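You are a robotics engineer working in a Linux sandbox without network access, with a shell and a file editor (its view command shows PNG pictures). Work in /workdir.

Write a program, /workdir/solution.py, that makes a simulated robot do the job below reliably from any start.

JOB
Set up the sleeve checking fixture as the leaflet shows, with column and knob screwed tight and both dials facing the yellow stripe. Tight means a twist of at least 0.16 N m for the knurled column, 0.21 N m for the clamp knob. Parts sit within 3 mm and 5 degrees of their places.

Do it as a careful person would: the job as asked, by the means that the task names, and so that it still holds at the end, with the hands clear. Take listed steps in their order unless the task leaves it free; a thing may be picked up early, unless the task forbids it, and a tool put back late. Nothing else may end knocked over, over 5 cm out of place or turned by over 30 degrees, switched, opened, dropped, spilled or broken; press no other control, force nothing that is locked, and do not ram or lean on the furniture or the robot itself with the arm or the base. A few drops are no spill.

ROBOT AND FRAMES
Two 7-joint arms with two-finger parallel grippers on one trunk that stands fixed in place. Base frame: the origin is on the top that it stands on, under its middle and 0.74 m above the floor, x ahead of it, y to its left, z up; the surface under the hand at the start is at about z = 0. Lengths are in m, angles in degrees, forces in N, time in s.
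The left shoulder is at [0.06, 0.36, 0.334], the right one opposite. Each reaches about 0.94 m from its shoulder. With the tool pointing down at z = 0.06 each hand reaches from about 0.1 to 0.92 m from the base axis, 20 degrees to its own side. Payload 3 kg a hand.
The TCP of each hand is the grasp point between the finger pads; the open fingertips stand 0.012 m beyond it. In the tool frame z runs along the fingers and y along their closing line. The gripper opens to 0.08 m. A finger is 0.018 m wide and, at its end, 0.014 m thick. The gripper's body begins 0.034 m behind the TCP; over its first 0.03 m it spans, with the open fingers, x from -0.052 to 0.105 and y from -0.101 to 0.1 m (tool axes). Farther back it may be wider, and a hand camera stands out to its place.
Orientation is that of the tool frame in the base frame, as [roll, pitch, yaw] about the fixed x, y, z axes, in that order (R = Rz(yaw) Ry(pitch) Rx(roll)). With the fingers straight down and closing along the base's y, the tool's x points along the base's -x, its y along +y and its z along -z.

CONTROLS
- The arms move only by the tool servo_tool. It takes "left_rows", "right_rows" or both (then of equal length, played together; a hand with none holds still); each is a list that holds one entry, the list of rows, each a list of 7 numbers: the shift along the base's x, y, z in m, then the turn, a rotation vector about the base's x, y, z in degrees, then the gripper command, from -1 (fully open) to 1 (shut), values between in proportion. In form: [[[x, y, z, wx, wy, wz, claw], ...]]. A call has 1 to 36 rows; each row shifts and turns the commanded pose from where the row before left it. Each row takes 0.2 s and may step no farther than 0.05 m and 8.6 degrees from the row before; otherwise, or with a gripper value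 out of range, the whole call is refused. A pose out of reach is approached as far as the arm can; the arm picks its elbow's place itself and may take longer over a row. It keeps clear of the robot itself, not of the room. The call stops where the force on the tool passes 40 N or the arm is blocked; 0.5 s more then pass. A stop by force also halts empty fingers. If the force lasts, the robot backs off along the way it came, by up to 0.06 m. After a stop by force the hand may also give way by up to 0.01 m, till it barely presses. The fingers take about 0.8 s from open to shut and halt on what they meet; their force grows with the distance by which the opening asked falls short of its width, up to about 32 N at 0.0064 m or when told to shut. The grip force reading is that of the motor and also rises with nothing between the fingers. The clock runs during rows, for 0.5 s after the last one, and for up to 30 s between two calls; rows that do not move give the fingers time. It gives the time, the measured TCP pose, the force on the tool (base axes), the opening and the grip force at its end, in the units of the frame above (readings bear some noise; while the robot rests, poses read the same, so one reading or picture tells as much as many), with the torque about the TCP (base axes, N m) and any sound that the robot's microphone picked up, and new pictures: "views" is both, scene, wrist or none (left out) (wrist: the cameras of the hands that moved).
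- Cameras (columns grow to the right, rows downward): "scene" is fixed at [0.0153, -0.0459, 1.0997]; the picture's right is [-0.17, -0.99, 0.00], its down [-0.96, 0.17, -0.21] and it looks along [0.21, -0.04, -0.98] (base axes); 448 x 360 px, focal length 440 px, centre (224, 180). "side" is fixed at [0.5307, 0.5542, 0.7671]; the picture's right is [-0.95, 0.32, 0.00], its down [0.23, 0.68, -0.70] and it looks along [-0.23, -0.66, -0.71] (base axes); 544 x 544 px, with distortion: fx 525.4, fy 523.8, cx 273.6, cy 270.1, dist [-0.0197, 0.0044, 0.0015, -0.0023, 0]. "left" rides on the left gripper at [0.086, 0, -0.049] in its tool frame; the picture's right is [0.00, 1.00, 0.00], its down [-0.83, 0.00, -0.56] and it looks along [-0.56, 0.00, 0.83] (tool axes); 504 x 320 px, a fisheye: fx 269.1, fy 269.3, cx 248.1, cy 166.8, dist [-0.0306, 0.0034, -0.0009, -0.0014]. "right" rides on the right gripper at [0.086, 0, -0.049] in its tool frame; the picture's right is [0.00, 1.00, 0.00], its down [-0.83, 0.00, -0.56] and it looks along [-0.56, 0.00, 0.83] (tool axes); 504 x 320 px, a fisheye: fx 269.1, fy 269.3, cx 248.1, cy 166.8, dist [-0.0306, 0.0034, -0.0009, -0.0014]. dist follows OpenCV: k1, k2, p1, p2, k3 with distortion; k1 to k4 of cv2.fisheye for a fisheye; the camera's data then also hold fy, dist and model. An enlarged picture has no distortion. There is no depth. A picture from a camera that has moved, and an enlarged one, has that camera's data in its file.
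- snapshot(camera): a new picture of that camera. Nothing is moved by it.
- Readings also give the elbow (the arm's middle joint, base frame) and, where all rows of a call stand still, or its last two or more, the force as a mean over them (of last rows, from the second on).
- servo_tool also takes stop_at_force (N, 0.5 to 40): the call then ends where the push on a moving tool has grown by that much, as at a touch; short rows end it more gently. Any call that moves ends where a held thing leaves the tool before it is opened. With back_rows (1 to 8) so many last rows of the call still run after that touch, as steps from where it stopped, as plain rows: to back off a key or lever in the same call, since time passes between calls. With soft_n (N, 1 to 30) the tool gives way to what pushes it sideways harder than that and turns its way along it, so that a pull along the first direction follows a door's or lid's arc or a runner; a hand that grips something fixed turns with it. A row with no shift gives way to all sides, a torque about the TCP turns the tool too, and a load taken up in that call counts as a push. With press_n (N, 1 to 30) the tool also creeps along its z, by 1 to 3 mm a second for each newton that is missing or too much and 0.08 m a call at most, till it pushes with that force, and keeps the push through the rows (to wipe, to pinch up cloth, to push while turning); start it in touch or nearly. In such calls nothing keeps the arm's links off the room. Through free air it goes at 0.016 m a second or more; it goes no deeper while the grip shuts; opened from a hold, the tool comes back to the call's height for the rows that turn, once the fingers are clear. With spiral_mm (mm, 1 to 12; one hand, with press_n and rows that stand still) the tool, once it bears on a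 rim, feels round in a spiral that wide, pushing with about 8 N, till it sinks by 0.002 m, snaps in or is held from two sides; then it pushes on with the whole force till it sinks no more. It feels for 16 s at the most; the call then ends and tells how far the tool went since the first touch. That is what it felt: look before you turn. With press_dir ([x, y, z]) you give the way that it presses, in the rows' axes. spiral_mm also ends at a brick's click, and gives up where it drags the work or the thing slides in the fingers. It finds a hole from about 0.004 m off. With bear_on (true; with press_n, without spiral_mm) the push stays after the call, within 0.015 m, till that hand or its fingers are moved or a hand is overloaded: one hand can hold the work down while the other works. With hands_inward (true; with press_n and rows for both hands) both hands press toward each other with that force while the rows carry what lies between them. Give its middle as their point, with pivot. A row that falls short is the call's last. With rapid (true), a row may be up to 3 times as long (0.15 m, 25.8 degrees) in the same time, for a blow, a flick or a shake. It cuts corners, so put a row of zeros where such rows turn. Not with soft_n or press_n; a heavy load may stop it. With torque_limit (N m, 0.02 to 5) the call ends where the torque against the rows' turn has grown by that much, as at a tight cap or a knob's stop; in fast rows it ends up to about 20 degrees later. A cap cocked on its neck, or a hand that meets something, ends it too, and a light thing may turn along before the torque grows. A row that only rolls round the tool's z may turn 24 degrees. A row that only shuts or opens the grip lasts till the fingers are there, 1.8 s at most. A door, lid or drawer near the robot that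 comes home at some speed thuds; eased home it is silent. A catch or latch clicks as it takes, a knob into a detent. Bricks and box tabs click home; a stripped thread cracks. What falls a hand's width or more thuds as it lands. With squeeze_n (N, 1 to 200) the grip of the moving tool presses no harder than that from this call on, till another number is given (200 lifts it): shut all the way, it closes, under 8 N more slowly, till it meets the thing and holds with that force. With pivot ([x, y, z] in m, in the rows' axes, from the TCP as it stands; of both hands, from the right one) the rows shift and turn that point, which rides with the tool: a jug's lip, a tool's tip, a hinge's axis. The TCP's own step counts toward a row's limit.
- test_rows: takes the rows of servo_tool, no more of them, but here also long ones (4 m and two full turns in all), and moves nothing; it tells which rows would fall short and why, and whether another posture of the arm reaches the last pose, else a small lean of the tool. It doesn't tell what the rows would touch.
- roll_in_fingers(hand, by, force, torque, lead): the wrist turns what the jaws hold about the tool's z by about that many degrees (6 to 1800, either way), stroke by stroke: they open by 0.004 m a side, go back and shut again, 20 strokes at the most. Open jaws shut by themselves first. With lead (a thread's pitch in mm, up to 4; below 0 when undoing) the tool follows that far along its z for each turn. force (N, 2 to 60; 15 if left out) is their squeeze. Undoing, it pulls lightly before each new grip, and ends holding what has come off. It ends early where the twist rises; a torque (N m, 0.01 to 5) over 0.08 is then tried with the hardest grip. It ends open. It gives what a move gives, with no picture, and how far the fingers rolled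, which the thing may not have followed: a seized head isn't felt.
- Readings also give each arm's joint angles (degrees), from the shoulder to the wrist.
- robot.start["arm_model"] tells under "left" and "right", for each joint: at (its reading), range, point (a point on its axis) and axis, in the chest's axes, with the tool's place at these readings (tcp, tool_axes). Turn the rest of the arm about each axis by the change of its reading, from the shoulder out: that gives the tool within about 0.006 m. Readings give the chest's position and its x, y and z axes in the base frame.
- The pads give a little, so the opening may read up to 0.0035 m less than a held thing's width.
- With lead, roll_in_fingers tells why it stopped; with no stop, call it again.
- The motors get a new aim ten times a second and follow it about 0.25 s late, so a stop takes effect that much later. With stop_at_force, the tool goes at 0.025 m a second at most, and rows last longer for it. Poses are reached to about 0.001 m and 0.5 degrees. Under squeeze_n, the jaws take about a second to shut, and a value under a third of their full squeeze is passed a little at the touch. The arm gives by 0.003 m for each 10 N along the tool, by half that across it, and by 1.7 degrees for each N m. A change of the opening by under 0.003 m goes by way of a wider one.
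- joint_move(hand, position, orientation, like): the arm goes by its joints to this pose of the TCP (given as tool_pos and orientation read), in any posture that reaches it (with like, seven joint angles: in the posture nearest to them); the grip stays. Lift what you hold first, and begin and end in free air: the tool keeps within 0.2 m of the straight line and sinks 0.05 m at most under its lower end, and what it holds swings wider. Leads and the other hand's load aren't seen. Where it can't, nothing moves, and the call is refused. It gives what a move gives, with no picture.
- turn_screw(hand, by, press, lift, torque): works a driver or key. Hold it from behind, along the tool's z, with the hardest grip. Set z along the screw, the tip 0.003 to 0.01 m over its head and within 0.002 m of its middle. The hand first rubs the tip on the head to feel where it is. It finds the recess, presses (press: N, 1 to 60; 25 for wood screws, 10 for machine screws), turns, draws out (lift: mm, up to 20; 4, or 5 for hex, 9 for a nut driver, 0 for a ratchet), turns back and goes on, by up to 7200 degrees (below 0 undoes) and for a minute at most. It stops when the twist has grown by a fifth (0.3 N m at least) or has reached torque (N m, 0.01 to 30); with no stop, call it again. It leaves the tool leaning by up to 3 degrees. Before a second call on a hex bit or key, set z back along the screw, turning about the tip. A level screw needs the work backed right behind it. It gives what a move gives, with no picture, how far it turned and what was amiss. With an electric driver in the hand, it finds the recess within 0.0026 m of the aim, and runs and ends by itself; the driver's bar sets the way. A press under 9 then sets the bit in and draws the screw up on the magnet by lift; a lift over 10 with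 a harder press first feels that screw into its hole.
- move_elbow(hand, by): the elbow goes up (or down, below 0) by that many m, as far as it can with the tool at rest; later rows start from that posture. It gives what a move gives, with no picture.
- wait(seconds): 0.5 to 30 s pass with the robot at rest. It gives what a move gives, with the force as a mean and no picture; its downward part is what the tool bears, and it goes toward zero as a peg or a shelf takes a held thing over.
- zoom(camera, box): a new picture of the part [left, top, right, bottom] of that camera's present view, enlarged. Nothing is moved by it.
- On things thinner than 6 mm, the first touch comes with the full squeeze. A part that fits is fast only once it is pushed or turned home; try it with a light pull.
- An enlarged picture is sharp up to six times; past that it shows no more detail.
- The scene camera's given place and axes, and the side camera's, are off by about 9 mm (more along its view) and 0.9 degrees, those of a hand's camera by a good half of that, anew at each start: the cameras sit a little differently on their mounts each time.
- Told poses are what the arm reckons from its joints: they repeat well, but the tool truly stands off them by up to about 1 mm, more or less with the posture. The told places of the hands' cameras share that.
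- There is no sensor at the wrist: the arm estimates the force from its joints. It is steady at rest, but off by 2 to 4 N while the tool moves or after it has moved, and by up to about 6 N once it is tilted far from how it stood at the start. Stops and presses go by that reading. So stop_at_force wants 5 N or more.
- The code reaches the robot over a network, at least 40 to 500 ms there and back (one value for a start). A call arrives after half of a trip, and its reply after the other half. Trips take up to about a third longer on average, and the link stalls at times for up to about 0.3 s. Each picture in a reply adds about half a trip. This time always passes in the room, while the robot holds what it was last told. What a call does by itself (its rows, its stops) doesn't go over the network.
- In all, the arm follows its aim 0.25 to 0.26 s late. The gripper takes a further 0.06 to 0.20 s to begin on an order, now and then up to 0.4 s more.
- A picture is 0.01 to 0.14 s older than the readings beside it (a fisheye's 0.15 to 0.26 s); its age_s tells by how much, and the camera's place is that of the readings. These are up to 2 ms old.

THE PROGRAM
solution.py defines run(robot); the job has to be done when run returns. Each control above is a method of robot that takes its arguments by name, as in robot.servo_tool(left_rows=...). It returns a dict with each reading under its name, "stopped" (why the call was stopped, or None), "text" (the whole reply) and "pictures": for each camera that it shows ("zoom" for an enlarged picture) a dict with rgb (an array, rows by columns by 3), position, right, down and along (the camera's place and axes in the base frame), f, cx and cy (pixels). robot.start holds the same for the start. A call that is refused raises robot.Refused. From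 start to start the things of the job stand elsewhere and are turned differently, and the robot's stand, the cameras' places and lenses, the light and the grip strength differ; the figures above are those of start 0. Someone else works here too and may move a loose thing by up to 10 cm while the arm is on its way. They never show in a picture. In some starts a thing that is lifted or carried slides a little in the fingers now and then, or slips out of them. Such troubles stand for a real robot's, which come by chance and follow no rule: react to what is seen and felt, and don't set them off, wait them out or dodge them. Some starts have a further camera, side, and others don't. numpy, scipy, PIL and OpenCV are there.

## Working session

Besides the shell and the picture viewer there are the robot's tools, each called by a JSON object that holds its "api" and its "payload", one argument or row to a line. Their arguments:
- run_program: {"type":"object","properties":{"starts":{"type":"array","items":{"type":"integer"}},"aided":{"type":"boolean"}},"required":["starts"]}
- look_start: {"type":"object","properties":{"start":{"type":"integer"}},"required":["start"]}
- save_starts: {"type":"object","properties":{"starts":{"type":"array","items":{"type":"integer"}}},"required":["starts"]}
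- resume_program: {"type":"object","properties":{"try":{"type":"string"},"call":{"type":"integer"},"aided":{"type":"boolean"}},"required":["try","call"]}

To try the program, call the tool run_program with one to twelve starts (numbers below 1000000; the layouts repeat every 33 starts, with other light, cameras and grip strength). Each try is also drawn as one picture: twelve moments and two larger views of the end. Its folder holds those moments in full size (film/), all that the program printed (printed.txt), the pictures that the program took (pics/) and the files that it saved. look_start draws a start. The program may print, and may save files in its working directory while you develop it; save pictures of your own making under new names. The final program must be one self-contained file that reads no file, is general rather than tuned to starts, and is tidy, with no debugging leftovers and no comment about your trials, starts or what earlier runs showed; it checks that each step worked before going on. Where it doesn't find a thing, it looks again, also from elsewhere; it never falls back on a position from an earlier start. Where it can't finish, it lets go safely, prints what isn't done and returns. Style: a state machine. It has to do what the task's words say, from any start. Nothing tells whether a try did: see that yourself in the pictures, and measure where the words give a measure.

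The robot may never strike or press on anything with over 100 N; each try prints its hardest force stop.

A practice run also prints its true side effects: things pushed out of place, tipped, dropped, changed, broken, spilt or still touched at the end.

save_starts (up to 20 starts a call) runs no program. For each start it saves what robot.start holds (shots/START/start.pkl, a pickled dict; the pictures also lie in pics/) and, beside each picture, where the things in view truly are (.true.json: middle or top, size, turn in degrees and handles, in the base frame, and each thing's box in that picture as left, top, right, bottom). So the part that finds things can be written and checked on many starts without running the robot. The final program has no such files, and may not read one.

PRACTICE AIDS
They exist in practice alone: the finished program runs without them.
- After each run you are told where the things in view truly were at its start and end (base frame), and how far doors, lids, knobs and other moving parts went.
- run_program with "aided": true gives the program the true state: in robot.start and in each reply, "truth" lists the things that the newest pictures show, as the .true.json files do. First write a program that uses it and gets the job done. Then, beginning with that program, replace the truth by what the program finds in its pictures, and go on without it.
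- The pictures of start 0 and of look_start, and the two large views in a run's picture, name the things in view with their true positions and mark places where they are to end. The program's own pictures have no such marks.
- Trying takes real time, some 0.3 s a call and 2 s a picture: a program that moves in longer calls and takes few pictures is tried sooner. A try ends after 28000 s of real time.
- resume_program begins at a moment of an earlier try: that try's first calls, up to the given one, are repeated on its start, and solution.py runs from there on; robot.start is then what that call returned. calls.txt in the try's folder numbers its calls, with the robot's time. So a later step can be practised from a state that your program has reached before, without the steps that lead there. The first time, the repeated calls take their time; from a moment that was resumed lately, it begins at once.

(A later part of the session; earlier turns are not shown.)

```bash
cd /workdir; cat src/k_job.py; cat devhooks.py dv.py lg.sh build.sh ed.py
```

```text
# ---------------------------------------------------------------- close checks

def seen_shift(picture, thing, blockers):
    """How far off its believed place one picture shows a thing, or None if it isn't there."""
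    offsets = [np.zeros(3), *(1.5 * MM * heading(degrees) for degrees in range(0, 360, 60))]
    fit = Fit(thing.shape, [shifted(thing.pose, offset) for offset in offsets], [picture], blockers,
              (0.5, 0.5, 0.02, 1, 1, 1.5) if thing.shape.loose else FIXED, samples=400)
    fit.guesses[:] = thing.pose
    fit.refine(2.5, 1.2, 0.5).keep(1, 3.5 * MM)
    shift = fit.middles(fit.as_seen(0))[0] - thing.middle
    log('    shift', thing.kind, (shift * 1e3).round(1), round(fit.score[0], 2), picture.n)  #dev
    return shift if fit.score[0] > FAINT_FIT else None


def seen_hold(hand, picture, blockers):
    """The held part's pose in the tool's frame as the picture shows it, or None."""
    expected = hand.tool @ hand.hold
    guesses = [hand.tool @ pose((x * MM, 0, z * MM), turn(Y, degrees)) @ hand.hold
               for x, z, degrees in itertools.product((-4, 0, 4), (-3, 0, 3, 7), (-24, -12, -5, 0, 5, 12, 24))]
    fit = Fit(hand.held.shape, guesses, [picture], blockers, (3, 0.3, 3, 1, 15, 1.5), hand.tool[:3, :3], 80)
    fit.refine(2.5, 1.2).keep(8)
    fit.guesses[:], fit.samples = expected, 400
    fit.refine(0.8, 0.4).keep(1)
    hold = inverse(hand.tool) @ fit.as_seen(0)[0]
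    log('    hold', hand.held.kind, ((apply(hold, hand.held.shape.middle) - apply(hand.hold, hand.held.shape.middle)) * 1e3).round(1), np.degrees(rotation_vector(hold[:3, :3] @ hand.hold[:3, :3].T)).round(1), round(fit.score[0], 2), picture.n, round(hand.opening * 1e3, 1))  #dev
    return hold if fit.score[0] > FAINT_FIT else None


def seen_in_seat(seat, thing, pictures, blockers):
    """The part's pose as the pictures show it in or over its seat, or None."""
    home = pose(seat.pose[:3, 3], upright(thing.pose)[:3, :3]) if seat.kind == "dial" else seat.pose
    fit = Fit(thing.shape, [raised(home, height * MM) for height in (0, 2, 4, 6, 8, 11)], pictures, blockers,
              (0.7, 0.7, 6, 2, 2, 15 if seat.kind == "dial" else 1), samples=300)
    fit.refine(2, 1, 0.5).keep(1)
    log('    seated', seat.kind, ((fit.middles(fit.poses)[0] - apply(home, thing.shape.middle)) * 1e3).round(1), round(angle(fit.poses[0][:3, 2], Z), 1), round(fit.score[0], 2), fit.edge_scores()[1].round(2), [p.n for p in pictures], TRUTH(thing))  #dev
    return fit.poses[0] if fit.score[0] > FAINT_FIT else None


def is_home(seat, T):
    middle, lean = SHAPES[seat.kind].middle, angle(T[:3, 2], Z)
    return distance(apply(T, middle), apply(seat.pose, middle)) < 2.2 * MM and min(lean, 180 - lean) < 4


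def steady(picture, cell, base):
    """Corrects a picture's place so that it shows the base just where it stands."""
    shift = seen_shift(picture, base, cell.solids(but=[base]))
    if shift is not None:
        picture.correction, picture.doubt = picture.correction - shift, 0.3 * MM


# ---------------------------------------------------------------- the job

THREAD_PITCH = 1.5
TRIES_PER_SEAT = 14
MOST_SETBACKS = 40


class State(Enum):
    SURVEY = auto()
    CHOOSE = auto()
    SEARCH = auto()
    EXAMINE = auto()
    PLAN = auto()
    TAKE = auto()
    CARRY = auto()
    SET_DOWN = auto()
    INSERT = auto()
    SCREW = auto()
    CHECK = auto()
    FACE_DIALS = auto()
    REVIEW = auto()
    RECOVER = auto()
    GIVE_UP = auto()
    DONE = auto()


class Job:
    """The state machine. Each state is a method that returns the next state."""

    def __init__(self, robot):
        self.robot, self.cell = robot, Cell(robot)
        self.base = self.seat = self.thing = self.move = None
        self.to_seat = False
        self.last_seen = {}
        self.setbacks = 0
        self.trouble = "too many tries failed"

    def run(self):
        state = State.SURVEY
        while state is not State.DONE:
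            log(state.name, self.thing and self.thing.kind, CLOCK(self))  #dev
            try:
                state = getattr(self, state.name.lower())()
            except (Setback, self.robot.Refused) as setback:
                self.trouble, self.setbacks = str(setback), self.setbacks + 1
                log('   !!', state.name, str(setback)[:150])  #dev
                if isinstance(setback, Slip):
                    self.cell.forget(setback.thing)
                    self.last_seen[setback.thing.kind] = setback.place
                state = State.DONE if state is State.GIVE_UP else State.RECOVER

    # ---- helpers

    def seat_site(self, ignoring=()):
        seat, cell = self.seat, self.cell
        poses = seat.pose @ SPINS if seat.kind == "dial" else equivalents(seat.kind, seat.pose)
        if seat.kind == "bridge":
            poses = poses[:2]
        return Site(SHAPES[seat.kind], poses, cell.solids(but=[self.thing, *ignoring]) + cell.bounds(),
                    depth=seat.depth * MM, drop=seat.drop * MM)

    def go_above(self, hand, path):
        """Travels to the free end of a path of tool poses, in a posture from which the arm can follow it."""
        q, cost = stances(hand, [tool.reshape(1, 4, 4) for tool in path], self.cell.obstacles(hand, but=[self.thing]))
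        if not np.isfinite(cost[0]):
            raise Setback(f"the {hand.name} arm does not reach there")
        self.cell.travel(hand, q[0])

    def withdraw(self, hand):
        hand.slide(hovering(hand.tool, hand.carried_balls(), 0.045), stride=0.02)

    def let_go(self, hand):
        thing, hand.held = hand.held, None
        thing.pose = hand.tool @ hand.hold
        hand.set_opening(hand.held_width + 6 * MM)
        self.withdraw(hand)

    def close_on(self, thing, move, path, squeeze=200):
        """Goes down the path and shuts the fingers on the part; False if that fails."""
        hand = move.hand
        hand.shunned.append(move.taking)
        self.go_above(hand, path)
        hand.set_opening(move.opening)
        hand.creep(backed_off(move.taking))
        picture = self.cell.picture(hand, thing.middle, thing.shape.radius + 0.015)
        shift = seen_shift(picture, thing, self.cell.solids(but=[thing]))
        if shift is not None:
            taking = shifted(move.taking, shift * [1, 1, 0])
            hand.slide(backed_off(taking, 0.8 * STAND_OFF))
            hand.slide(taking, stop_at_force=10)
            if hand.at(taking):
                hand.set_opening(0.0, squeeze_n=squeeze)
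                log('    closed', round(hand.opening * 1e3, 1), np.round(hand.reading('wrist_force'), 1))  #dev
                if -4 * MM < hand.opening - move.grip.width < 2 * MM:
                    hand.shunned.pop()
                    return True
                hand.set_opening(move.opening)
            log('    missed', ((inverse(taking) @ hand.tool)[:3, 3] * 1e3).round(1))  #dev
            hand.slide(backed_off(taking), stride=0.015)
        self.withdraw(hand)
        return False

    def look_at_hold(self, hand):
        """Takes a picture of the held part and what is under it, and notes how it sits in the fingers."""
        shape = hand.held.shape
        picture = self.cell.picture(hand, apply(hand.tool @ hand.hold, shape.middle) - 0.012 * Z, shape.radius + 0.03)
        hold = seen_hold(hand, picture, self.cell.solids())
        if hold is not None:
            hand.hold = hold
        return picture

    def confirm(self, seat, thing, least_views=1):
        """Looks at a seat from up to three sides, and notes whether the part is home in it."""
        middle, pictures = apply(seat.pose, thing.shape.middle), []
        for view in range(1, 4):
            picture = self.cell.look(middle, max(0.07, thing.shape.radius + 0.02), 0.27, (42, 54, 66), pictures, thing)
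            if picture:
                steady(picture, self.cell, self.base)
                pictures.append(picture)
            if pictures and view >= least_views:
                seen = seen_in_seat(seat, thing, pictures, self.cell.solids(but=[thing]))
                if seen is not None and is_home(seat, seen):
                    return self.fill(seat, thing, seen)
        seat.filled_by, thing.fitted = None, False
        return False

    @staticmethod
    def fill(seat, thing, seen):
        thing.pose = pose(seat.pose[:3, 3], upright(seen)[:3, :3]) if seat.kind == "dial" else seat.pose
        seat.filled_by, thing.fitted = thing, True
        return True

    def on_thread(self):
        return bool(self.seat.twist and np.isfinite(self.seat.height_of(self.thing)))

    # ---- states

    def survey(self):
        self.cell.rise()
        self.base = survey(self.cell)
        return State.CHOOSE

    def choose(self):
        """Takes up the first seat that is still empty, and a part for it."""
        self.seat = next((seat for seat in self.cell.seats if seat.filled_by is None), None)
        if self.seat is None:
            return State.FACE_DIALS
        self.seat.tries += 1
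        if self.seat.tries > TRIES_PER_SEAT:
            return State.GIVE_UP
        parts = [thing for thing in self.cell.loose_parts() if thing.kind == self.seat.kind]
        if not parts:
            return State.SEARCH
        self.thing = min(parts, key=lambda thing: distance(thing.middle, self.seat.pose[:3, 3]) + 0.3 * thing.mishaps)
        return State.EXAMINE

    def search(self):
        if search(self.cell, self.seat.kind, self.last_seen.get(self.seat.kind)):
            return State.CHOOSE
        self.trouble = f"no {self.seat.kind} was found"
        return State.GIVE_UP

    def examine(self):
        thing, seat, place = self.thing, self.seat, self.thing.middle
        if not examine(self.cell, thing):
            self.last_seen[thing.kind] = place
            find_parts(self.cell, list(filter(None, [overview(self.cell, place * [1, 1, 0])])), [thing.kind])
            return State.CHOOSE
        if not seat.twist and np.isfinite(seat.height_of(thing)) and is_home(seat, thing.pose):
            self.fill(seat, thing, thing.pose)
            return State.CHOOSE
        return State.PLAN

    def plan(self):
        """Plans a move to the seat; failing that, one that clears the way or gives a better grip."""
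        cell, thing, seat = self.cell, self.thing, self.seat
        loose = cell.loose_parts()
        in_the_way = in_contact(thing, thing.pose, loose, (0.008, 0.02, 0.04), -2.5 * MM)
        if not in_the_way and thing.kind == seat.kind:
            in_the_way = in_contact(thing, seat.pose, loose, (0.0, 0.02, 0.04), 1 * MM)
            families = GRIPS[thing.kind]
            if seat.twist:
                families = [[grip for grip in families[0] if abs(grip.tool[0, 3]) < 0.1 * MM]]

            def to_seat(*ignoring):
                return plan_move(cell, thing, taking_site(cell, thing, ignoring), self.seat_site(ignoring), families,
                                 ignoring)

            self.move, self.to_seat = None if in_the_way else to_seat(), True
            if self.move:
                return State.TAKE
            near = [other for other in loose if other is not thing and min(
                distance(other.middle, thing.middle), distance(other.middle, seat.pose[:3, 3])) < 0.16]
            if not in_the_way and near and to_seat(*near):
                in_the_way = [other for other in near if to_seat(other)] or near
        if in_the_way:
            self.thing = min(in_the_way, key=lambda other: other.mishaps)
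            self.thing.mishaps += 1
            if self.thing.mishaps < 4:
                return State.EXAMINE
        self.move, self.to_seat = None if self.on_thread() else plan_setting_down(cell, self.thing), False
        if self.move is None:
            self.thing.mishaps += 1
            seat.tries += 2
            raise Setback(f"there is no way to grip the {self.thing.kind}")
        return State.TAKE

    def take(self):
        move, thing, hand = self.move, self.thing, self.move.hand
        log('    plan', hand.name, 'tilt', move.grip.tilt, 'cost', round(move.cost, 1), 'open', round((move.opening - move.grip.width) * 500, 1), 'to_seat', self.to_seat, 'pad', (inverse(move.grip.tool)[:3, 3] * 1e3).round(1), 'leave', move.leaving[:3, 3].round(4))  #dev
        if not self.close_on(thing, move, taking_site(self.cell, thing).path(move.taking, move.grip)):
            thing.mishaps += 1
            return State.CHOOSE
        hand.hold, hand.held_width = inverse(move.grip.tool), move.grip.width
        if self.on_thread():
            return State.SCREW
        hand.held = thing
        hand.slide(raised(hand.tool, 0.02), stride=0.005)
        self.withdraw(hand)
        return State.CARRY

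    def carry(self):
        """Brings the part over its target, and makes sure that it can be left there as it now sits."""
        move, hand = self.move, self.move.hand
        for _ in range(2):
            grip = Grip(inverse(hand.hold), hand.held_width, 0.0, 0.0)
            self.go_above(hand, move.target.path(move.leaving, grip))
            self.look_at_hold(hand)
            move.leaving = plan_leaving(self.cell, hand, move.target)
            if move.leaving is None:
                raise Setback(f"the {self.thing.kind} has shifted too far in the fingers")
            if np.linalg.norm(rotation_vector(move.leaving[:3, :3] @ hand.tool[:3, :3].T)) < 0.2:
                break
        return State.INSERT if self.to_seat else State.SET_DOWN

    def set_down(self):
        hand, leaving = self.move.hand, self.move.leaving
        hand.slide(pose(np.r_[leaving[:2, 3], hand.tool[2, 3]], leaving[:3, :3]))
        hand.creep(raised(leaving, 0.015))
        hand.slide(raised(leaving, -2.5 * MM), stride=0.002, stop_at_force=6)
        self.let_go(hand)
        return State.CHOOSE

    def insert(self):
        """Lines the part up by sight and lowers it; where it stands on a rim, it feels for the way in."""
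        seat, hand = self.seat, self.move.hand
        home, leaving = seat.pose[:3, 3], self.move.leaving
        part = leaving @ hand.hold
        drop, above = part[2, 3] - home[2], (seat.depth + 6) * MM
        receiver = min(self.cell.of_kind(seat.receiver), key=lambda thing: distance(thing.middle, home))
        seated = pose(home, part[:3, :3])

        def height():
            return (hand.tool @ hand.hold)[2, 3] - home[2]

        def engaged():
            return height() < (seat.depth * MM - 1.5 * MM if seat.twist else drop + 2.5 * MM)

        hand.shunned.append(leaving)
        hand.slide(pose(np.r_[leaving[:2, 3], hand.tool[2, 3]], leaving[:3, :3]))
        for _ in range(3):
            hand.creep(raised(seated @ inverse(hand.hold), above))
            shift = seen_shift(self.look_at_hold(hand), receiver,
                               self.cell.solids(but=[receiver]) + hand.held.shape.placed(hand.tool @ hand.hold))
            aim = shifted(seated, 0 * Z if shift is None else shift * [1, 1, 0]) @ inverse(hand.hold)
            hand.slide(raised(aim, above - 2 * MM), stride=0.003, twist=2)
            stopped = hand.slide(raised(aim, drop - (0 if drop > MM else 1.5 * MM)), stride=0.003, stop_at_force=9)
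            log('    down', round(height() * 1e3, 1), 'drop', round(drop * 1e3, 1), bool(stopped), ((hand.tool - aim)[:2, 3] * 1e3).round(1), np.round(hand.reading('wrist_force'), 1))  #dev
            if not engaged():
                reply = hand.play([np.zeros(6)], press_n=10, spiral_mm=4, press_dir=[0, 0, -1])
                log('    spiral', round(height() * 1e3, 1), ((hand.tool - aim)[:2, 3] * 1e3).round(1), (reply['stopped'] or '')[30:110])  #dev
            if engaged() or height() < seat.depth * MM / 2:
                hand.shunned.pop()
                if seat.twist:
                    return State.SCREW
                self.let_go(hand)
                return State.CHECK
            hand.slide(raised(hand.tool, above - height()), stride=0.005)
        raise Setback(f"the {seat.kind} does not go in")

    def screw(self):
        """Turns the part down in stages, following it by sight, until it is home and has twice borne the twist."""
        hand, seat, thing = self.move.hand, self.seat, self.thing
        thing.pose, hand.held = hand.tool @ hand.hold, None
        tight, degrees = 0, 720
        for _ in range(12):
            reply = hand.call("roll_in_fingers", hand=hand.name, by=degrees, force=15, torque=seat.twist,
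                              lead=THREAD_PITCH)
            log('    roll', round(((hand.tool @ hand.hold)[2, 3] - seat.pose[2, 3]) * 1e3, 1), round(angle(hand.tool[:3, 2], -Z), 1), hand.reading('wrist_torque'), reply['stopped'], EXTRA(reply))  #dev
            picture = self.cell.picture(hand, thing.middle, thing.shape.radius + 0.03)
            seen = seen_in_seat(seat, thing, [picture], self.cell.solids(but=[thing]))
            if seen is None:
                break
            thing.pose = raised(seat.pose, max(0.0, seen[2, 3] - seat.pose[2, 3]))
            tight = tight + 1 if "torque asked" in (reply["stopped"] or "") else 0
            if tight == 2:
                break
            turned_along = pose(thing.pose[:3, 3], upright(hand.tool @ inverse(self.move.grip.tool))[:3, :3])
            hand.slide(turned_along @ self.move.grip.tool, stride=0.003, twist=2)
        hand.set_opening(hand.held_width + 10 * MM)
        self.withdraw(hand)
        if tight < 2:
            raise Setback(f"the {seat.kind} did not tighten")
        return State.CHECK

    def check(self):
        self.confirm(self.seat, self.thing)
        return State.CHOOSE

    def face_dials(self):
        """Turns each dial in its bush until it is seen to face the stripe."""
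        for seat in (seat for seat in self.cell.seats if seat.kind == "dial"):
            self.thing = dial = seat.filled_by
            if not self.confirm(seat, dial, 2):
                return State.CHOOSE
            log('    facing', round(angle(dial.pose[:3, 0], seat.pose[:3, 0]), 1))  #dev
            if angle(dial.pose[:3, 0], seat.pose[:3, 0]) > 2.5:
                seat.tries += 1
                if seat.tries > TRIES_PER_SEAT:
                    return State.GIVE_UP
                self.turn_dial(dial)
                return State.FACE_DIALS
        return State.REVIEW

    def turn_dial(self, dial):
        option = plan_turning(self.cell, dial, self.base.pose[:3, :3])
        if option is None:
            raise Setback("there is no way to turn the dial")
        move, path, degrees = option
        hand = move.hand
        log('    turn', hand.name, round(degrees), round(move.cost, 1))  #dev
        if self.close_on(dial, move, path, squeeze=12):
            count = int(abs(degrees) / 6) + 1
            for done in range(0, count, 36):
                hand.play([np.r_[0, 0, 0, 0, 0, degrees / count]] * min(36, count - done))
            dial.pose = pose(dial.pose[:3, 3], upright(hand.tool @ inverse(move.grip.tool))[:3, :3])
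            hand.set_opening(move.grip.width + 6 * MM)
            self.withdraw(hand)

    def review(self):
        """Makes sure that what the bridge doesn't lock in is still home, and takes the hands away."""
        for seat in self.cell.seats:
            if seat.kind in ("sleeve", "bridge", "knob") and not self.confirm(seat, seat.filled_by):
                return State.CHOOSE
        self.cell.rise()
        print("The fixture is set up.")
        return State.DONE

    def recover(self):
        """Gets the hands clear, and puts down what one of them still holds."""
        if self.setbacks > MOST_SETBACKS or (self.base is None and self.setbacks > 2):
            return State.GIVE_UP
        for hand in self.cell.hands:
            if hand.held is None and hand.asked_opening < hand.opening - 3 * MM:
                hand.set_opening(hand.opening + 8 * MM)
            if not self.cell.is_parked(hand):
                self.withdraw(hand)
            if hand.held:
                self.thing, self.to_seat = hand.held, False
                self.thing.pose = hand.tool @ hand.hold
                for site in resting_sites(self.cell, self.thing):
                    self.move.target, self.move.leaving = site, plan_leaving(self.cell, hand, site)
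                    if self.move.leaving is not None:
                        return State.CARRY
                return State.GIVE_UP
        return State.CHOOSE if self.base else State.SURVEY

    def give_up(self):
        undone = [seat.kind for seat in self.cell.seats if seat.filled_by is None]
        print(f"Not done: {', '.join(undone) or ('facing the dials' if self.base else 'anything')} ({self.trouble}).")
        for hand in self.cell.hands:
            if hand.held:
                hand.slide(raised(hand.tool, -hand.tool[2, 3]), stop_at_force=8)
                self.let_go(hand)
        self.cell.rise()
        return State.DONE


def run(robot):
    Job(robot).run()
import builtins,pickle,time
_LOG=open('log.txt','w')
def log(*a): builtins.print(*a,file=_LOG,flush=True)
PICLOG=[]; _T0=time.time(); _TR={}
NAMES={'rest button':'button','centring spigot':'spigot','guide pillar':'pillar','master sleeve':'sleeve','gauge bridge':'bridge','thick washer':'washer','stem bush':'bush','dial gauge':'dial','knurled column':'column','clamp knob':'knob'}
def CLOCK(job): return f"t={job.cell.hands[0].readings.get('time_s',0):.0f} real={time.time()-_T0:.0f} cpu={time.process_time():.0f}"
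def TRUTH(thing):
    m=[(distance(t['centre'],thing.middle),t) for t in _TR.get('t',[]) if NAMES.get(t['name'])==thing.kind]
    if not m: return ''
    t=min(m,key=lambda v:v[0])[1]
    return f"| truth err {((thing.middle-t['centre'])*1e3).round(1)} tilt {t['tilt']} yaw {t['yaw']}"
_cp=Cell.picture
def _picture(s,hand,target,radius):
    p=_cp(s,hand,target,radius)
    PICLOG.append(dict(hand=hand.name,target=target,readings={k:v for k,v in hand.readings.items() if k.startswith(('left_','right_'))},fix=hand.calibration.mount_fix.copy(),offset=hand.calibration.offset.copy(),
        things=[(t.kind,t.pose.copy(),t.fitted,t is hand.held) for t in s.things],hold=hand.hold,outline=s.outline,truth=_TR.get('t')))
    p.n=len(PICLOG)-1
    pickle.dump(PICLOG,open('piclog.pkl','wb')); return p
Cell.picture=_picture
_run=run
def run(robot):
    z=robot.zoom
    class R:
        def __getattr__(s,n): return getattr(robot,n)
        def zoom(s,**k):
            r=z(**k)
            if r.get('truth'): _TR['t']=r['truth'] if isinstance(r['truth'],list) else r['truth'].get('things',[])
            return r
    try: _run(R())
    except Exception:
        import traceback; log(traceback.format_exc()); raise
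    log('END',round(time.time()-_T0))
_call=Hand.call
_TRACE=open('trace.txt','w')
def _c(s,control,**a):
    rows=a.get(s.name+'_rows')
    d={k:v for k,v in a.items() if not k.endswith('_rows') and k not in('like','hand')}
    if rows: d['sum']=(np.sum(rows[0],axis=0)[:6]*[1e3,1e3,1e3,1,1,1]).round(1).tolist(); d['n']=len(rows[0]); d['claw']=round(rows[0][-1][6],2)
    if 'position' in d: d['position']=np.round(d['position'],3).tolist(); d['orientation']=np.round(d['orientation']).tolist()
    try: r=_call(s,control,**a)
    except Exception as e:
        builtins.print(s.name,control,d,'EXC',e,file=_TRACE,flush=True); log('      exc',s.name,control,str(e)[:150]); raise
    builtins.print(r['time_s'],s.name,control,d,'->',np.round(s.reading('tool_pos'),4).tolist(),s.reading('orientation'),'F',s.reading('wrist_force'),s.reading('wrist_torque'),'gap',s.opening,'q',s.reading('joint angles'),r['stopped'] or '',file=_TRACE,flush=True)
    if r['stopped'] and a.get('stop_at_force',99)>9: log('      stop',r['time_s'],control,d,r['stopped'][:200])
    return r
Hand.call=_c
def EXTRA(r): return {k:v for k,v in r.items() if not k.startswith(('left_','right_','chest','time_s','text','stopped','pictures','truth'))}
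# offline helpers
import glob,json,os,sys,pickle,time
exec(''.join(open(f).read() for f in sorted(glob.glob('/workdir/src/*.py'))))
from mont import mont
log=print
def TRUTH(t): return ''
def CLOCK(j): return ''
def loadpic(f,cal=None,blockers=()):
    c=json.load(open(f[:-3]+'json')); c['rgb']=cv2.imread(f)[...,::-1].copy()
    if cal is None: cal=Calibration()
    if isinstance(cal,np.ndarray): cal=Calibration(cal)
    return Picture(c,cal,blockers)
def overlay(pic,items,scale=1.0,edges=False,blockers=(),text=None):
    im=cv2.resize(pic.rgb[...,::-1].copy(),None,fx=scale,fy=scale,interpolation=cv2.INTER_CUBIC)
    if edges:
        for u,cl in zip(pic.edges,pic.claimed[1:]):
            x,y=np.rint((u+0.5)*scale-0.5).astype(int)
            if 0<=x<im.shape[1] and 0<=y<im.shape[0]: im[y,x]=(0,0,255) if cl else (255,255,0)
    for shape,T in items:
        f=Fit(shape,[T],[pic],blockers); p,d,w=f.edges_in(0,5000); W,away,_,_=f.match(0,p,d); u=pic.project(W)[0][0]
        for ui,wi,ri in zip(u,w[0],away[0]):
            x,y=np.rint((ui+0.5)*scale-0.5).astype(int)
            if wi>0: cv2.rectangle(im,(x,y),(x+(scale>1.4),y+(scale>1.4)),(0,255,0) if ri<0.3*MM+f.pixel_size(0)[0,0] else (255,0,255),-1)
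    if text: cv2.putText(im,text,(3,32),0,0.5,(0,255,255),1)
    return im
PAL=np.array([(60,110,160),(200,200,200),(40,40,40),(0,220,220),(0,120,255),(0,0,200),(255,60,0),(0,200,0),(255,0,255)],np.uint8)
class Stub:
    def __init__(s,k): s.start=pickle.load(open(f'/workdir/shots/{k%33}/start.pkl','rb'))
def loadrun(d,n=None,usefix=True):
    """cell and pictures of a run that had devhooks"""
    k=int(d.split('start')[1]); c=Cell(Stub(k)); L=pickle.load(open(d+'/piclog.pkl','rb')); fs=sorted(glob.glob(d+'/pics/*zoom.png'),key=lambda f:int(os.path.basename(f).split('_')[0])); pics=[]
    H={h.name:h for h in c.hands}
    for i,(f,l) in enumerate(zip(fs,L)):
        if usefix: H[l['hand']].calibration.mount_fix=l['fix']; H[l['hand']].calibration.offset=l.get('offset',np.zeros(3))
        if n is not None and (i>=n if isinstance(n,int) else i not in n): continue
        c.hands[0].readings.update(l['readings']); p=loadpic(f,H[l['hand']].calibration,[s for h in c.hands for s in h.solids()]); p.hand=l['hand']; p.n=i; p.target=l['target']; p.tool=H[l['hand']].tool; pics.append(p)
    for h in c.hands:
        own=[loadpic0(f) for f,l in zip(fs[:21],L) if l['hand']==h.name]
        if own: h.calibration.learn_wood(own)
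    return c,pics
class loadpic0:
    def __init__(s,f): s.rgb=cv2.imread(f)[...,::-1]
NAMES={'rest button':'button','centring spigot':'spigot','guide pillar':'pillar','master sleeve':'sleeve','gauge bridge':'bridge','thick washer':'washer','stem bush':'bush','dial gauge':'dial','knurled column':'column','clamp knob':'knob','fixture leaflet':'leaflet','gauge parts board':'parts board','pin block':'pin block'}
def truth(k):
    S={}
    for f in glob.glob(f'/workdir/shots/{k%33}/pics/*.true.json'):
        for t in json.load(open(f))['things']: S[(t['name'],tuple(t['centre']))]=dict(t,kind=NAMES[t['name']])
    return list(S.values())

def tilt(t): return angle(t.pose[:3,2],Z)
def report(c,k):
    tr=truth(k); bad=0
    for t in tr:
        if t['kind'] not in COUNTS: continue
        m=[(distance(x.middle,t['centre']),x) for x in c.of_kind(t['kind'])]
        d,x=min(m,key=lambda v:v[0]) if m else (9,None)
        if d>0.004 or abs(tilt(x)-t['tilt'])>6 and abs(180-tilt(x)-t['tilt'])>6 or (tilt(x)>150 and t['kind'] not in('bridge','washer')): print('   ',t['kind'],t['centre'],t['tilt'],'MISSING' if d>0.03 else f'err {((x.middle-t["centre"])*1e3).round(1)} tilt {tilt(x):.0f}')
    for x in c.things:
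        if x.kind in COUNTS and not any(t['kind']==x.kind and distance(x.middle,t['centre'])<0.03 for t in tr): print('    FALSE',x.kind,x.middle.round(3),round(x.score,2))

def state(d,n=-1):
    """job with the things as believed at picture n of a run"""
    k=int(d.split('start')[1]); L=pickle.load(open(d+'/piclog.pkl','rb')); l=L[n]; j=Job(Stub(k)); c=j.cell; c.outline=l['outline']
    c.things=[Thing(a,b.copy(),fitted=f) for a,b,f,h in l['things']]; j.base=c.of_kind('base')[0]; c.seats=seats_on(j.base)
    for h in c.hands: h.readings[h.name+'_joint angles']=np.degrees(c.parking[h])
    return j,c

def show(d,ns,kind,T,out='/workdir/tmp/o.png',scale=1.0,refine=True,cols=True):
    c,pics=loadrun(d,ns); j,cc=state(d,ns[0]); bl=[s for t in cc.things if distance(t.middle,apply(T,SHAPES[kind].middle))>0.012 for s in t.solids()]
    for p in pics: cc.explain(p)
    f=Fit(SHAPES[kind],shaken(T,SHAPES[kind]),pics,bl,samples=300)
    if refine: f.refine(2,1,.5)
    f.keep(1); print(kind,'edge',f.edge_scores(),'colour',f.colour_scores().round(2),f.middles(f.poses)[0].round(4),'tilt',round(angle(f.poses[0][:3,2],Z)))
    ims=[overlay(p,[(SHAPES[kind],f.as_seen(k)[0])],scale,edges=not cols,blockers=bl) for k,p in enumerate(pics)]
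    rows=[np.hstack(ims)]+([np.hstack([cv2.resize(PAL[p.colours],None,fx=scale,fy=scale,interpolation=0) for p in pics])] if cols else [])
    cv2.imwrite(out,np.vstack(rows)); return f,pics
#!/bin/bash
# lg.sh run [from-pattern] : compact log
sed -n "/${2:-SURVEY}/,\$p" runs/$1/log.txt | grep -v "^CHOOSE\|^PLAN\|^CARRY\|^CHECK\|^INSERT\|^EXAMINE\|^RECOVER\|shift base\|      stop.*\(spiral\|roll_in\)" | sed -e 's/ real=.*//; s/truth err//; s/\[ */[/g; s/  */ /g' | cut -c1-${3:-170}
#!/bin/bash
# build.sh dev|final
cd /workdir
if [ "$1" = final ]; then cat src/*.py | grep -v '#dev$' > solution.py; else cat src/*.py devhooks.py > solution.py; fi
python3 -m py_compile solution.py && wc -l solution.py
def sub(f,a,b,n=1):
    f='/workdir/src/'+f if '/' not in f else f
    s=open(f).read(); assert s.count(a)>=1,(f,a); assert n==0 or s.count(a)==n,(f,a,s.count(a)); open(f,'w').write(s.replace(a,b))
```

```bash
cd /workdir; ls runs/021_start0 runs/021_start0/film; head -40 runs/021_start0/log.txt | cut -c1-220; awk '$1>200 && $1<360' runs/021_start0/trace.txt | cut -c1-260 | grep -v wait | head -60
```

```text
runs/021_start0:
calls.txt
film
film.png
log.txt
piclog.pkl
pics
printed.txt
solution.py
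trace.txt

runs/021_start0/film:
00_0s.png
01_49s.png
02_125s.png
03_223s.png
04_346s.png
05_535s.png
06_890s.png
07_1099s.png
08_1352s.png
09_1666s.png
10_2273s.png
11_2559s.png
SURVEY None t=0 real=0 cpu=1
      exc right joint_move it found no way there; nothing moved
sightings [0, 1, 1, 1, 4, 1, 1, 1]
calibrated 0.26 [1.5, -2.3, 0.1, -9.2, -0.5, -2.3, -0.2, -0.5, -0.0, -1.9, 0.8, 9.1, 0.5, -4.0, -4.8, 0.2, 0.5, -0.0] [[0.0, -0.0, 0.0], [-0.0, -0.2, -0.2], [-0.1, -0.2, -0.1], [-0.2, -0.0, 0.3], [-0.0, 0.1, -0.0], [-0.1
large [('base', [0.3402, -0.0793, 0.0]), ('parts board', [0.346, -0.3754, -0.0]), ('pin block', [0.2968, 0.2351, 0.0]), ('leaflet', [0.6114, -0.116, 0.0])]
 candidate spigot 0.78 [ 0.187 -0.004  0.017] | truth err [-0.2 -0.1  0.3] tilt 0 yaw -80.0
  examine spigot 0.86 [ 0.187 -0.004  0.017] -> [ 0.187  -0.0037  0.0185] tilt 0 [31, 32] False | truth err [0.  0.3 1.5] tilt 0 yaw -80.0
 candidate column 0.77 [ 0.24  -0.213  0.045] | truth err [-0.3  0.1  0.2] tilt 0 yaw -146.0
  examine column 0.69 [ 0.24  -0.213  0.045] -> [ 0.2402 -0.2124  0.0441] tilt 0 [33, 34] False | truth err [ 0.2  0.6 -0.9] tilt 0 yaw -146.0
 candidate bridge 0.76 [ 0.227 -0.458  0.015] | truth err [ 0.3 -0.4 -1.6] tilt 8 yaw -139.0
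  examine bridge 0.84 [ 0.227 -0.458  0.015] -> [ 0.2268 -0.4579  0.0164] tilt 8 [35, 36] False | truth err [-0.2  0.1 -0.6] tilt 8 yaw -139.0
 candidate bush 0.75 [0.461 0.078 0.009] | truth err [ 0.1 -0.1 -0.5] tilt 0 yaw -121.0
  examine bush 0.79 [0.461 0.078 0.009] -> [0.4607 0.0777 0.0095] tilt 0 [37, 38] False | truth err [-0.3 -0.3 -0.5] tilt 0 yaw -121.0
 candidate button 0.75 [0.483 0.202 0.013] | truth err [0.1 0.4 0.9] tilt 0 yaw 168.0
  examine button 0.83 [0.483 0.202 0.013] -> [0.4831 0.2018 0.0118] tilt 0 [39, 40] False | truth err [ 0.1 -0.2 -0.2] tilt 0 yaw 168.0
 candidate bush 0.75 [ 0.231 -0.071  0.01 ] | truth err [-0.1 -0.3 -0.4] tilt 0 yaw -106.0
  examine bush 0.81 [ 0.231 -0.071  0.01 ] -> [ 0.2312 -0.0708  0.0096] tilt 0 [41, 42] False | truth err [ 0.2  0.2 -0.4] tilt 0 yaw -106.0
 candidate sleeve 0.74 [ 0.066 -0.219  0.012] | truth err [-1.2 -0.2 -3.2] tilt 0 yaw 56.0
  examine sleeve 0.68 [ 0.066 -0.219  0.012] -> [ 0.0678 -0.2185  0.0153] tilt 0 [43, 44] False | truth err [0.8 0.5 0.3] tilt 0 yaw 56.0
 candidate button 0.67 [ 0.171 -0.06   0.011] | truth err [ 0.5  0.1 -1.1] tilt 0 yaw -28.0
  examine button 0.84 [ 0.171 -0.06   0.011] -> [ 0.1716 -0.0594  0.0121] tilt 0 [45, 46] False | truth err [0.6 0.6 0.1] tilt 0 yaw -28.0
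 candidate washer 0.67 [ 0.454 -0.473  0.012] | truth err [0.7 0.  0.3] tilt 0 yaw -103.0
  examine washer 0.73 [ 0.454 -0.473  0.012] -> [ 0.4533 -0.473   0.0122] tilt 1 [47, 48] False | truth err [ 0.3 -0.   0.2] tilt 0 yaw -103.0
 candidate dial 0.62 [ 0.406 -0.555  0.008] | truth err [ 0.8 -0.8 -1.2] tilt 90 yaw -85.0
  examine dial 0.55 [ 0.406 -0.555  0.008] -> [ 0.406  -0.5541  0.0069] tilt 90 [49, 50] False | truth err [ 1.  -0.1 -2.1] tilt 90 yaw -85.0
 candidate dial 0.59 [ 0.195 -0.143  0.007] | truth err [-1.3  0.9 -1.8] tilt 90 yaw 12.0
  examine dial 0.61 [ 0.195 -0.143  0.007] -> [ 0.1956 -0.1426  0.0082] tilt 89 [51, 52] False | truth err [-0.4  1.4 -0.8] tilt 90 yaw 12.0
 candidate pillar 0.55 [0.309 0.288 0.051] | truth err [1.1 5.  1.4] tilt 0 yaw -97.0
  examine pillar 0.69 [0.309 0.288 0.051] -> [0.3082 0.2834 0.0498] tilt 0 [53, 54] False | truth err [ 0.2  0.4 -0.2] tilt 0 yaw -97.0
 candidate button 0.55 [0.565 0.209 0.014] | truth err [0.2 0.6 1.6] tilt 0 yaw -107.0
  examine button 0.81 [0.565 0.209 0.014] -> [0.5648 0.2082 0.0124] tilt 1 [55, 56] False | truth err [-0.2  0.2  0.4] tilt 0 yaw -107.0
CHOOSE None t=334 real=201 cpu=56
EXAMINE button t=334 real=201 cpu=56
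  examine button 0.85 [ 0.172 -0.059  0.012] -> [ 0.1717 -0.0593  0.0125] tilt 0 [57, 58] False | truth err [0.7 0.7 0.5] tilt 0 yaw -28.0
PLAN button t=350 real=208 cpu=57
TAKE button t=350 real=209 cpu=58
    plan left tilt 0 cost 2.4 open 8.0 to_seat True pad [ 0.   0.  26.8] leave [ 0.3122 -0.0794  0.0358]
    shift button [0.1 0.1 0.2] 0.81 59
    closed 12.7 [0.4 0.  0. ]
CARRY button t=370 real=215 cpu=58
200.2 left joint_move {'position': [0.306, -0.251, 0.208], 'orientation': [180.0, -10.0, -30.0]} -> [0.3067, -0.2511, 0.2078] [-179.8, -10.0, -30.0] F [0.0, 0.2, 0.7] [-0.12, 0.09, 0.01] gap 0.08 q [67.9, 23.3, 1.2, 107.7, -10.3, 41.7, -133.7] 
204.7 left joint_move {'position': [0.371, -0.222, 0.173], 'orientation': [-179.0, 1.0, 21.0]} -> [0.3706, -0.2222, 0.1727] [-178.7, 0.7, 21.3] F [-0.9, -0.3, 0.1] [-0.18, 0.04, -0.1] gap 0.08 q [64.7, 30.1, -3.3, 100.0, 2.8, 51.3, -98.6] 
206.6 left joint_move {'position': [0.317, -0.303, 0.234], 'orientation': [180.0, 1.0, 60.0]} -> [0.317, -0.3028, 0.2336] [-179.9, 0.8, 60.0] F [1.4, -0.3, -0.4] [-0.03, 0.18, -0.03] gap 0.08 q [67.5, 33.8, 1.5, 84.7, -0.2, 61.1, -51.1] 
211.6 left joint_move {'position': [0.561, 0.159, 0.409], 'orientation': [180.0, 0.0, 132.0]} -> [0.561, 0.1591, 0.4087] [179.8, 0.2, 132.6] F [0.4, -1.5, -0.1] [0.17, 0.1, -0.03] gap 0.08 q [25.3, -4.0, -3.3, 111.9, -0.3, 71.8, -25.3] 
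213.9 left joint_move {'position': [0.359, 0.499, 0.45], 'orientation': [180.0, 0.0, -155.0]} -> [0.3591, 0.4992, 0.45] [179.9, 0.1, -154.8] F [0.6, -0.5, 0.2] [0.0, 0.16, -0.1] gap 0.08 q [-24.9, -41.9, 0.0, 139.3, -0.1, 82.5, 0.3] 
218.3 right joint_move {'position': [0.317, -0.614, 0.33], 'orientation': [180.0, -10.0, -60.0]} -> [0.3166, -0.6137, 0.3307] [-179.9, -10.4, -60.0] F [-0.5, 4.1, -0.5] [-0.56, -0.22, 0.26] gap 0.08 q [-31.7, -40.5, -11.6, 158.0, -13.6, 52.7, -153.8] 
223.4 right joint_move {'position': [0.518, -0.146, 0.312], 'orientation': [177.0, -10.0, 5.0]} -> [0.5183, -0.1469, 0.3123] [177.5, -10.0, 4.9] F [-1.7, 0.9, -0.9] [-0.25, -0.27, 0.09] gap 0.08 q [21.2, -9.8, 5.1, 135.2, -7.0, 46.4, -153.9] 
225.3 right joint_move {'position': [0.52, 0.112, 0.159], 'orientation': [180.0, -10.0, 30.0]} -> [0.5193, 0.1115, 0.1588] [179.9, -10.1, 29.8] F [2.0, 0.4, -3.0] [-0.02, 0.2, 0.33] gap 0.08 q [45.1, 27.2, 0.9, 110.5, -6.2, 32.8, -158.9] 
228.8 right joint_move {'position': [0.477, 0.132, 0.224], 'orientation': [-172.0, -9.0, -3.0]} -> [0.4772, 0.1311, 0.2237] [-171.9, -9.1, -3.1] F [0.3, 2.5, -1.4] [-0.32, -0.02, 0.07] gap 0.08 q [46.6, 18.4, 3.5, 114.4, -6.0, 35.5, -123.2] 
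231.7 right joint_move {'position': [0.495, 0.019, 0.159], 'orientation': [180.0, -10.0, -60.0]} -> [0.4952, 0.0196, 0.1587] [-179.7, -10.2, -59.9] F [-0.1, 3.2, -1.6] [-0.41, -0.08, 0.14] gap 0.08 q [45.6, 19.6, -2.6, 119.4, -13.3, 43.8, -67.1] 
235.2 right joint_move {'position': [0.517, 0.144, 0.162], 'orientation': [180.0, -10.0, -60.0]} -> [0.5167, 0.1439, 0.1626] [180.0, -10.3, -60.0] F [-0.1, 2.0, -0.5] [-0.07, -0.05, 0.35] gap 0.08 q [51.3, 35.6, -1.6, 92.2, -10.5, 56.2, -64.0] 
239.7 right joint_move {'position': [0.424, 0.169, 0.162], 'orientation': [180.0, -10.0, -150.0]} -> [0.4242, 0.1688, 0.1624] [-179.8, -10.3, -150.0] F [0.4, 1.9, 0.9] [-0.24, -0.06, 0.24] gap 0.08 q [52.9, 32.3, 1.8, 96.6, 3.5, 60.7, 22.5] 
244.5 right joint_move {'position': [0.172, -0.037, 0.159], 'orientation': [180.0, -10.0, 150.0]} -> [0.1724, -0.0371, 0.1593] [-179.9, -10.2, 149.9] F [-0.1, 3.1, -0.5] [-0.35, 0.07, 0.24] gap 0.08 q [63.1, -15.9, 7.1, 166.4, 24.6, 29.9, 78.6] 
248.3 right joint_move {'position': [0.396, -0.196, 0.298], 'orientation': [174.0, -6.0, 156.0]} -> [0.3963, -0.1969, 0.2983] [173.7, -6.1, 156.2] F [0.4, 1.2, -2.6] [-0.31, 0.01, 0.12] gap 0.08 q [18.8, -28.9, 3.6, 152.8, 12.6, 56.3, 39.0] 
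250.3 right joint_move {'position': [0.359, -0.499, 0.45], 'orientation': [180.0, 0.0, 155.0]} -> [0.3591, -0.4994, 0.4508] [179.8, 0.1, 155.1] F [0.1, 1.0, -2.3] [-0.22, -0.03, 0.26] gap 0.08 q [-24.8, -41.9, -0.3, 139.1, 0.0, 82.7, -0.1] 
252.5 left joint_move {'position': [0.452, 0.242, 0.313], 'orientation': [176.0, -6.0, 135.0]} -> [0.4515, 0.2412, 0.3124] [175.5, -5.8, 134.7] F [1.5, -0.4, 0.1] [-0.01, 0.25, -0.02] gap 0.08 q [17.9, -21.0, 1.4, 143.2, -6.9, 61.1, -22.8] 
254.5 left joint_move {'position': [0.265, -0.013, 0.159], 'orientation': [-180.0, -10.0, 60.0]} -> [0.2639, -0.0131, 0.1594] [179.9, -10.3, 60.0] F [0.7, -1.2, 0.3] [0.11, 0.11, -0.03] gap 0.08 q [55.5, -0.4, 7.9, 147.3, -13.6, 39.5, -45.7] 
258.1 left joint_move {'position': [0.203, -0.14, 0.208], 'orientation': [180.0, 1.0, 30.0]} -> [0.2026, -0.1407, 0.2087] [179.9, 0.6, 29.9] F [1.1, -0.2, 0.0] [0.05, 0.22, 0.01] gap 0.08 q [70.9, 5.1, 3.1, 132.1, 0.4, 42.5, -76.4] 
261.8 left joint_move {'position': [0.206, -0.138, 0.301], 'orientation': [-180.0, -10.0, 30.0]} -> [0.2069, -0.1383, 0.3014] [179.8, -10.0, 30.1] F [-0.4, -0.8, -0.3] [0.03, 0.08, 0.04] gap 0.08 q [71.6, -1.5, 4.9, 124.7, -11.0, 60.0, -67.6] 
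265.4 left joint_move {'position': [0.23, -0.026, 0.16], 'orientation': [-180.0, -10.0, 30.0]} -> [0.2305, -0.0261, 0.1602] [179.7, -10.1, 30.0] F [0.4, -0.5, 0.8] [-0.06, 0.14, -0.08] gap 0.08 q [66.0, -2.4, 2.1, 150.7, -18.0, 34.2, -66.8] 
270.0 left joint_move {'position': [0.205, -0.118, 0.16], 'orientation': [180.0, -10.0, -60.0]} -> [0.2056, -0.1185, 0.1605] [-180.0, -10.0, -59.9] F [0.1, -1.2, 0.0] [0.06, -0.01, -0.05] gap 0.08 q [69.4, 5.8, 3.4, 144.0, -7.5, 20.6, -160.3] 
274.5 left joint_move {'position': [0.476, 0.185, 0.318], 'orientation': [175.0, -3.0, 74.0]} -> [0.4754, 0.1847, 0.3174] [174.7, -2.6, 74.3] F [1.0, -1.0, -1.3] [0.09, 0.14, -0.04] gap 0.08 q [22.4, -18.1, 1.5, 141.8, -3.7, 51.5, -79.8] 
277.2 left joint_move {'position': [0.359, 0.499, 0.45], 'orientation': [180.0, 0.0, -155.0]} -> [0.3594, 0.4998, 0.4505] [-179.8, 0.1, -154.7] F [0.5, -1.4, 0.3] [0.0, 0.28, -0.23] gap 0.08 q [-24.9, -41.8, -0.2, 139.1, 0.1, 82.6, 0.3] 
279.1 right joint_move {'position': [0.395, -0.507, 0.162], 'orientation': [-180.0, -10.0, -150.0]} -> [0.3951, -0.5069, 0.1615] [179.9, -10.3, -150.2] F [-0.2, 2.4, 1.0] [-0.2, -0.09, 0.52] gap 0.08 q [-18.8, -9.4, -2.8, 157.4, -13.3, 39.3, -40.5] 
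283.5 right joint_move {'position': [0.487, -0.532, 0.162], 'orientation': [-180.0, -10.0, -60.0]} -> [0.488, -0.5314, 0.162] [-179.9, -10.1, -60.0] F [0.0, 1.9, -1.3] [-0.37, 0.06, 0.14] gap 0.08 q [-14.1, 0.6, -7.8, 149.7, -16.1, 22.4, -127.4] 
286.6 right joint_move {'position': [0.444, -0.621, 0.171], 'orientation': [-180.0, -10.0, -60.0]} -> [0.4444, -0.6215, 0.1707] [-179.8, -10.1, -60.2] F [1.0, 2.8, -0.6] [-0.41, 0.09, 0.15] gap 0.08 q [-20.3, -0.5, -14.1, 149.9, -11.8, 21.8, -143.6] 
291.0 right joint_move {'position': [0.339, -0.593, 0.171], 'orientation': [-180.0, -10.0, -150.0]} -> [0.3394, -0.5929, 0.1704] [179.9, -10.3, -150.0] F [0.6, 1.2, -0.3] [-0.23, 0.01, 0.45] gap 0.08 q [-38.1, -12.2, 0.7, 159.2, -15.1, 38.1, -55.0] 
295.0 right joint_move {'position': [0.359, -0.499, 0.45], 'orientation': [180.0, 0.0, 155.0]} -> [0.3594, -0.4993, 0.4503] [180.0, 0.1, 155.0] F [1.3, -0.4, -1.6] [-0.16, 0.15, 0.39] gap 0.08 q [-24.9, -41.9, 0.0, 139.2, 0.0, 82.6, 0.0] 
297.3 left joint_move {'position': [0.459, 0.209, 0.327], 'orientation': [177.0, -5.0, 134.0]} -> [0.4598, 0.2085, 0.3264] [176.7, -5.4, 134.3] F [0.2, -0.5, -0.8] [0.03, 0.03, 0.13] gap 0.08 q [21.6, -18.2, 1.1, 138.4, -5.4, 63.6, -20.7] 
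299.4 left joint_move {'position': [0.233, -0.077, 0.17], 'orientation': [-180.0, -10.0, 60.0]} -> [0.232, -0.0765, 0.1697] [179.9, -10.2, 60.0] F [1.2, -0.6, -0.9] [-0.07, 0.08, 0.06] gap 0.08 q [67.0, 4.9, 3.4, 138.1, -11.6, 44.2, -40.8] 
304.0 left joint_move {'position': [0.261, -0.181, 0.17], 'orientation': [180.0, -10.0, -30.0]} -> [0.2608, -0.182, 0.1698] [-179.9, -10.2, -30.0] F [0.4, -0.8, 0.0] [0.02, 0.1, -0.02] gap 0.08 q [68.6, 15.5, 1.7, 126.7, -14.0, 30.9, -128.1] 
308.6 left joint_move {'position': [0.512, 0.189, 0.341], 'orientation': [174.0, -4.0, 90.0]} -> [0.5127, 0.1886, 0.3405] [174.2, -4.3, 90.0] F [0.4, -0.8, -0.8] [-0.03, 0.15, -0.12] gap 0.08 q [21.4, -13.1, 1.2, 133.0, -7.1, 56.6, -64.0] 
310.9 left joint_move {'position': [0.359, 0.499, 0.45], 'orientation': [180.0, 0.0, -155.0]} -> [0.3589, 0.4999, 0.4501] [179.9, 0.0, -154.8] F [0.4, -0.8, -0.4] [-0.06, 0.15, -0.04] gap 0.08 q [-24.9, -41.8, -0.1, 139.2, -0.2, 82.7, 0.2] 
313.8 right joint_move {'position': [0.541, -0.196, 0.387], 'orientation': [-178.0, -5.0, -133.0]} -> [0.5405, -0.1969, 0.3866] [-178.0, -4.7, -133.3] F [-0.1, 1.1, -3.0] [-0.17, 0.06, 0.19] gap 0.08 q [20.0, -7.0, 0.2, 117.9, -4.1, 72.5, -25.3] 
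316.6 right joint_move {'position': [0.347, 0.222, 0.213], 'orientation': [180.0, -10.0, -60.0]} -> [0.3473, 0.2212, 0.2133] [-179.8, -10.1, -60.1] F [1.2, 2.3, -1.3] [-0.3, 0.06, 0.27] gap 0.08 q [65.4, 27.3, 0.4, 97.3, -9.7, 61.5, -49.1] 
322.1 right joint_move {'position': [0.375, 0.326, 0.213], 'orientation': [180.0, -10.0, 30.0]} -> [0.3751, 0.326, 0.2132] [-179.9, -10.3, 30.0] F [0.7, 3.2, -0.8] [-0.5, -0.06, 0.23] gap 0.08 q [64.8, 39.4, 2.2, 80.7, -9.4, 52.0, -138.4] 
328.4 right joint_move {'position': [0.507, 0.175, 0.163], 'orientation': [180.0, -10.0, -150.0]} -> [0.5065, 0.1752, 0.1629] [-179.9, -10.1, -150.0] F [0.7, 0.7, -0.3] [-0.36, 0.09, 0.34] gap 0.08 q [49.5, 42.4, -0.2, 79.0, 3.7, 68.2, 17.7] 
333.0 right joint_move {'position': [0.531, 0.267, 0.163], 'orientation': [180.0, -10.0, 120.0]} -> [0.5309, 0.267, 0.163] [179.9, -10.3, 119.9] F [-0.8, 1.5, -1.4] [-0.14, -0.14, 0.26] gap 0.08 q [63.7, 55.0, -21.0, 62.5, 30.1, 63.4, 98.6] 
337.2 right joint_move {'position': [0.489, 0.079, 0.398], 'orientation': [172.0, -17.0, 161.0]} -> [0.489, 0.0791, 0.3984] [171.5, -16.6, 160.7] F [1.9, 2.5, -2.5] [-0.35, 0.24, 0.22] gap 0.08 q [43.1, 9.9, -3.2, 96.9, 19.8, 75.2, 55.0] 
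340.1 right joint_move {'position': [0.359, -0.499, 0.45], 'orientation': [180.0, 0.0, 155.0]} -> [0.3584, -0.4993, 0.4501] [-179.9, 0.0, 154.9] F [1.0, 3.6, -0.5] [-0.35, -0.04, 0.09] gap 0.08 q [-24.9, -42.0, -0.1, 139.3, -0.1, 82.6, 0.1] 
342.4 left joint_move {'position': [0.466, 0.223, 0.315], 'orientation': [174.0, -6.0, 106.0]} -> [0.4656, 0.2227, 0.3154] [173.7, -5.8, 106.0] F [0.6, 0.5, 0.3] [-0.14, 0.13, -0.07] gap 0.08 q [21.0, -20.3, 0.6, 143.3, -10.0, 55.9, -47.2] 
344.5 left joint_move {'position': [0.239, -0.059, 0.161], 'orientation': [-180.0, -10.0, -0.0]} -> [0.2387, -0.0597, 0.1613] [-179.8, -10.4, -0.1] F [1.0, -0.5, 0.9] [-0.07, 0.11, -0.05] gap 0.08 q [61.3, 1.0, 6.6, 147.6, -20.5, 29.2, -94.5] 
348.5 left joint_move {'position': [0.205, -0.001, 0.161], 'orientation': [-180.0, -10.0, 60.0]} -> [0.2057, -0.001, 0.1614] [180.0, -10.1, 60.0] F [0.7, 0.5, -0.6] [-0.13, 0.03, -0.07] gap 0.08 q [60.3, -5.8, 9.9, 153.3, -10.6, 39.4, -41.3] 
354.3 left joint_move {'position': [0.226, -0.077, 0.175], 'orientation': [-162.0, -11.0, -68.0]} -> [0.2256, -0.0764, 0.1752] [-162.3, -11.1, -68.4] F [-0.4, -0.2, 0.0] [0.04, 0.05, -0.08] gap 0.08 q [21.2, -0.2, 49.8, 147.3, -40.3, 28.6, -140.6] 
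356.5 left joint_move {'position': [0.171, -0.059, 0.146], 'orientation': [180.0, -0.0, -120.0]} -> [0.1716, -0.0597, 0.146] [-180.0, -0.3, -120.0] F [-0.5, -0.5, -0.6] [0.05, 0.0, -0.07] gap 0.08 q [-14.0, 22.1, 84.1, 147.9, -39.0, 36.1, -197.2] 
357.9 left servo_tool {'sum': [0.0, 0.0, 0.0, 0.0, 0.0, 0.0], 'n': 1, 'claw': 0.25} -> [0.1716, -0.0596, 0.1458] [180.0, -0.2, -119.9] F [-0.6, -0.6, -0.3] [0.02, -0.01, -0.08] gap 0.0298 q [-13.9, 22.1, 84.0, 147.8, -39.0, 36.1, -197.1] 
```

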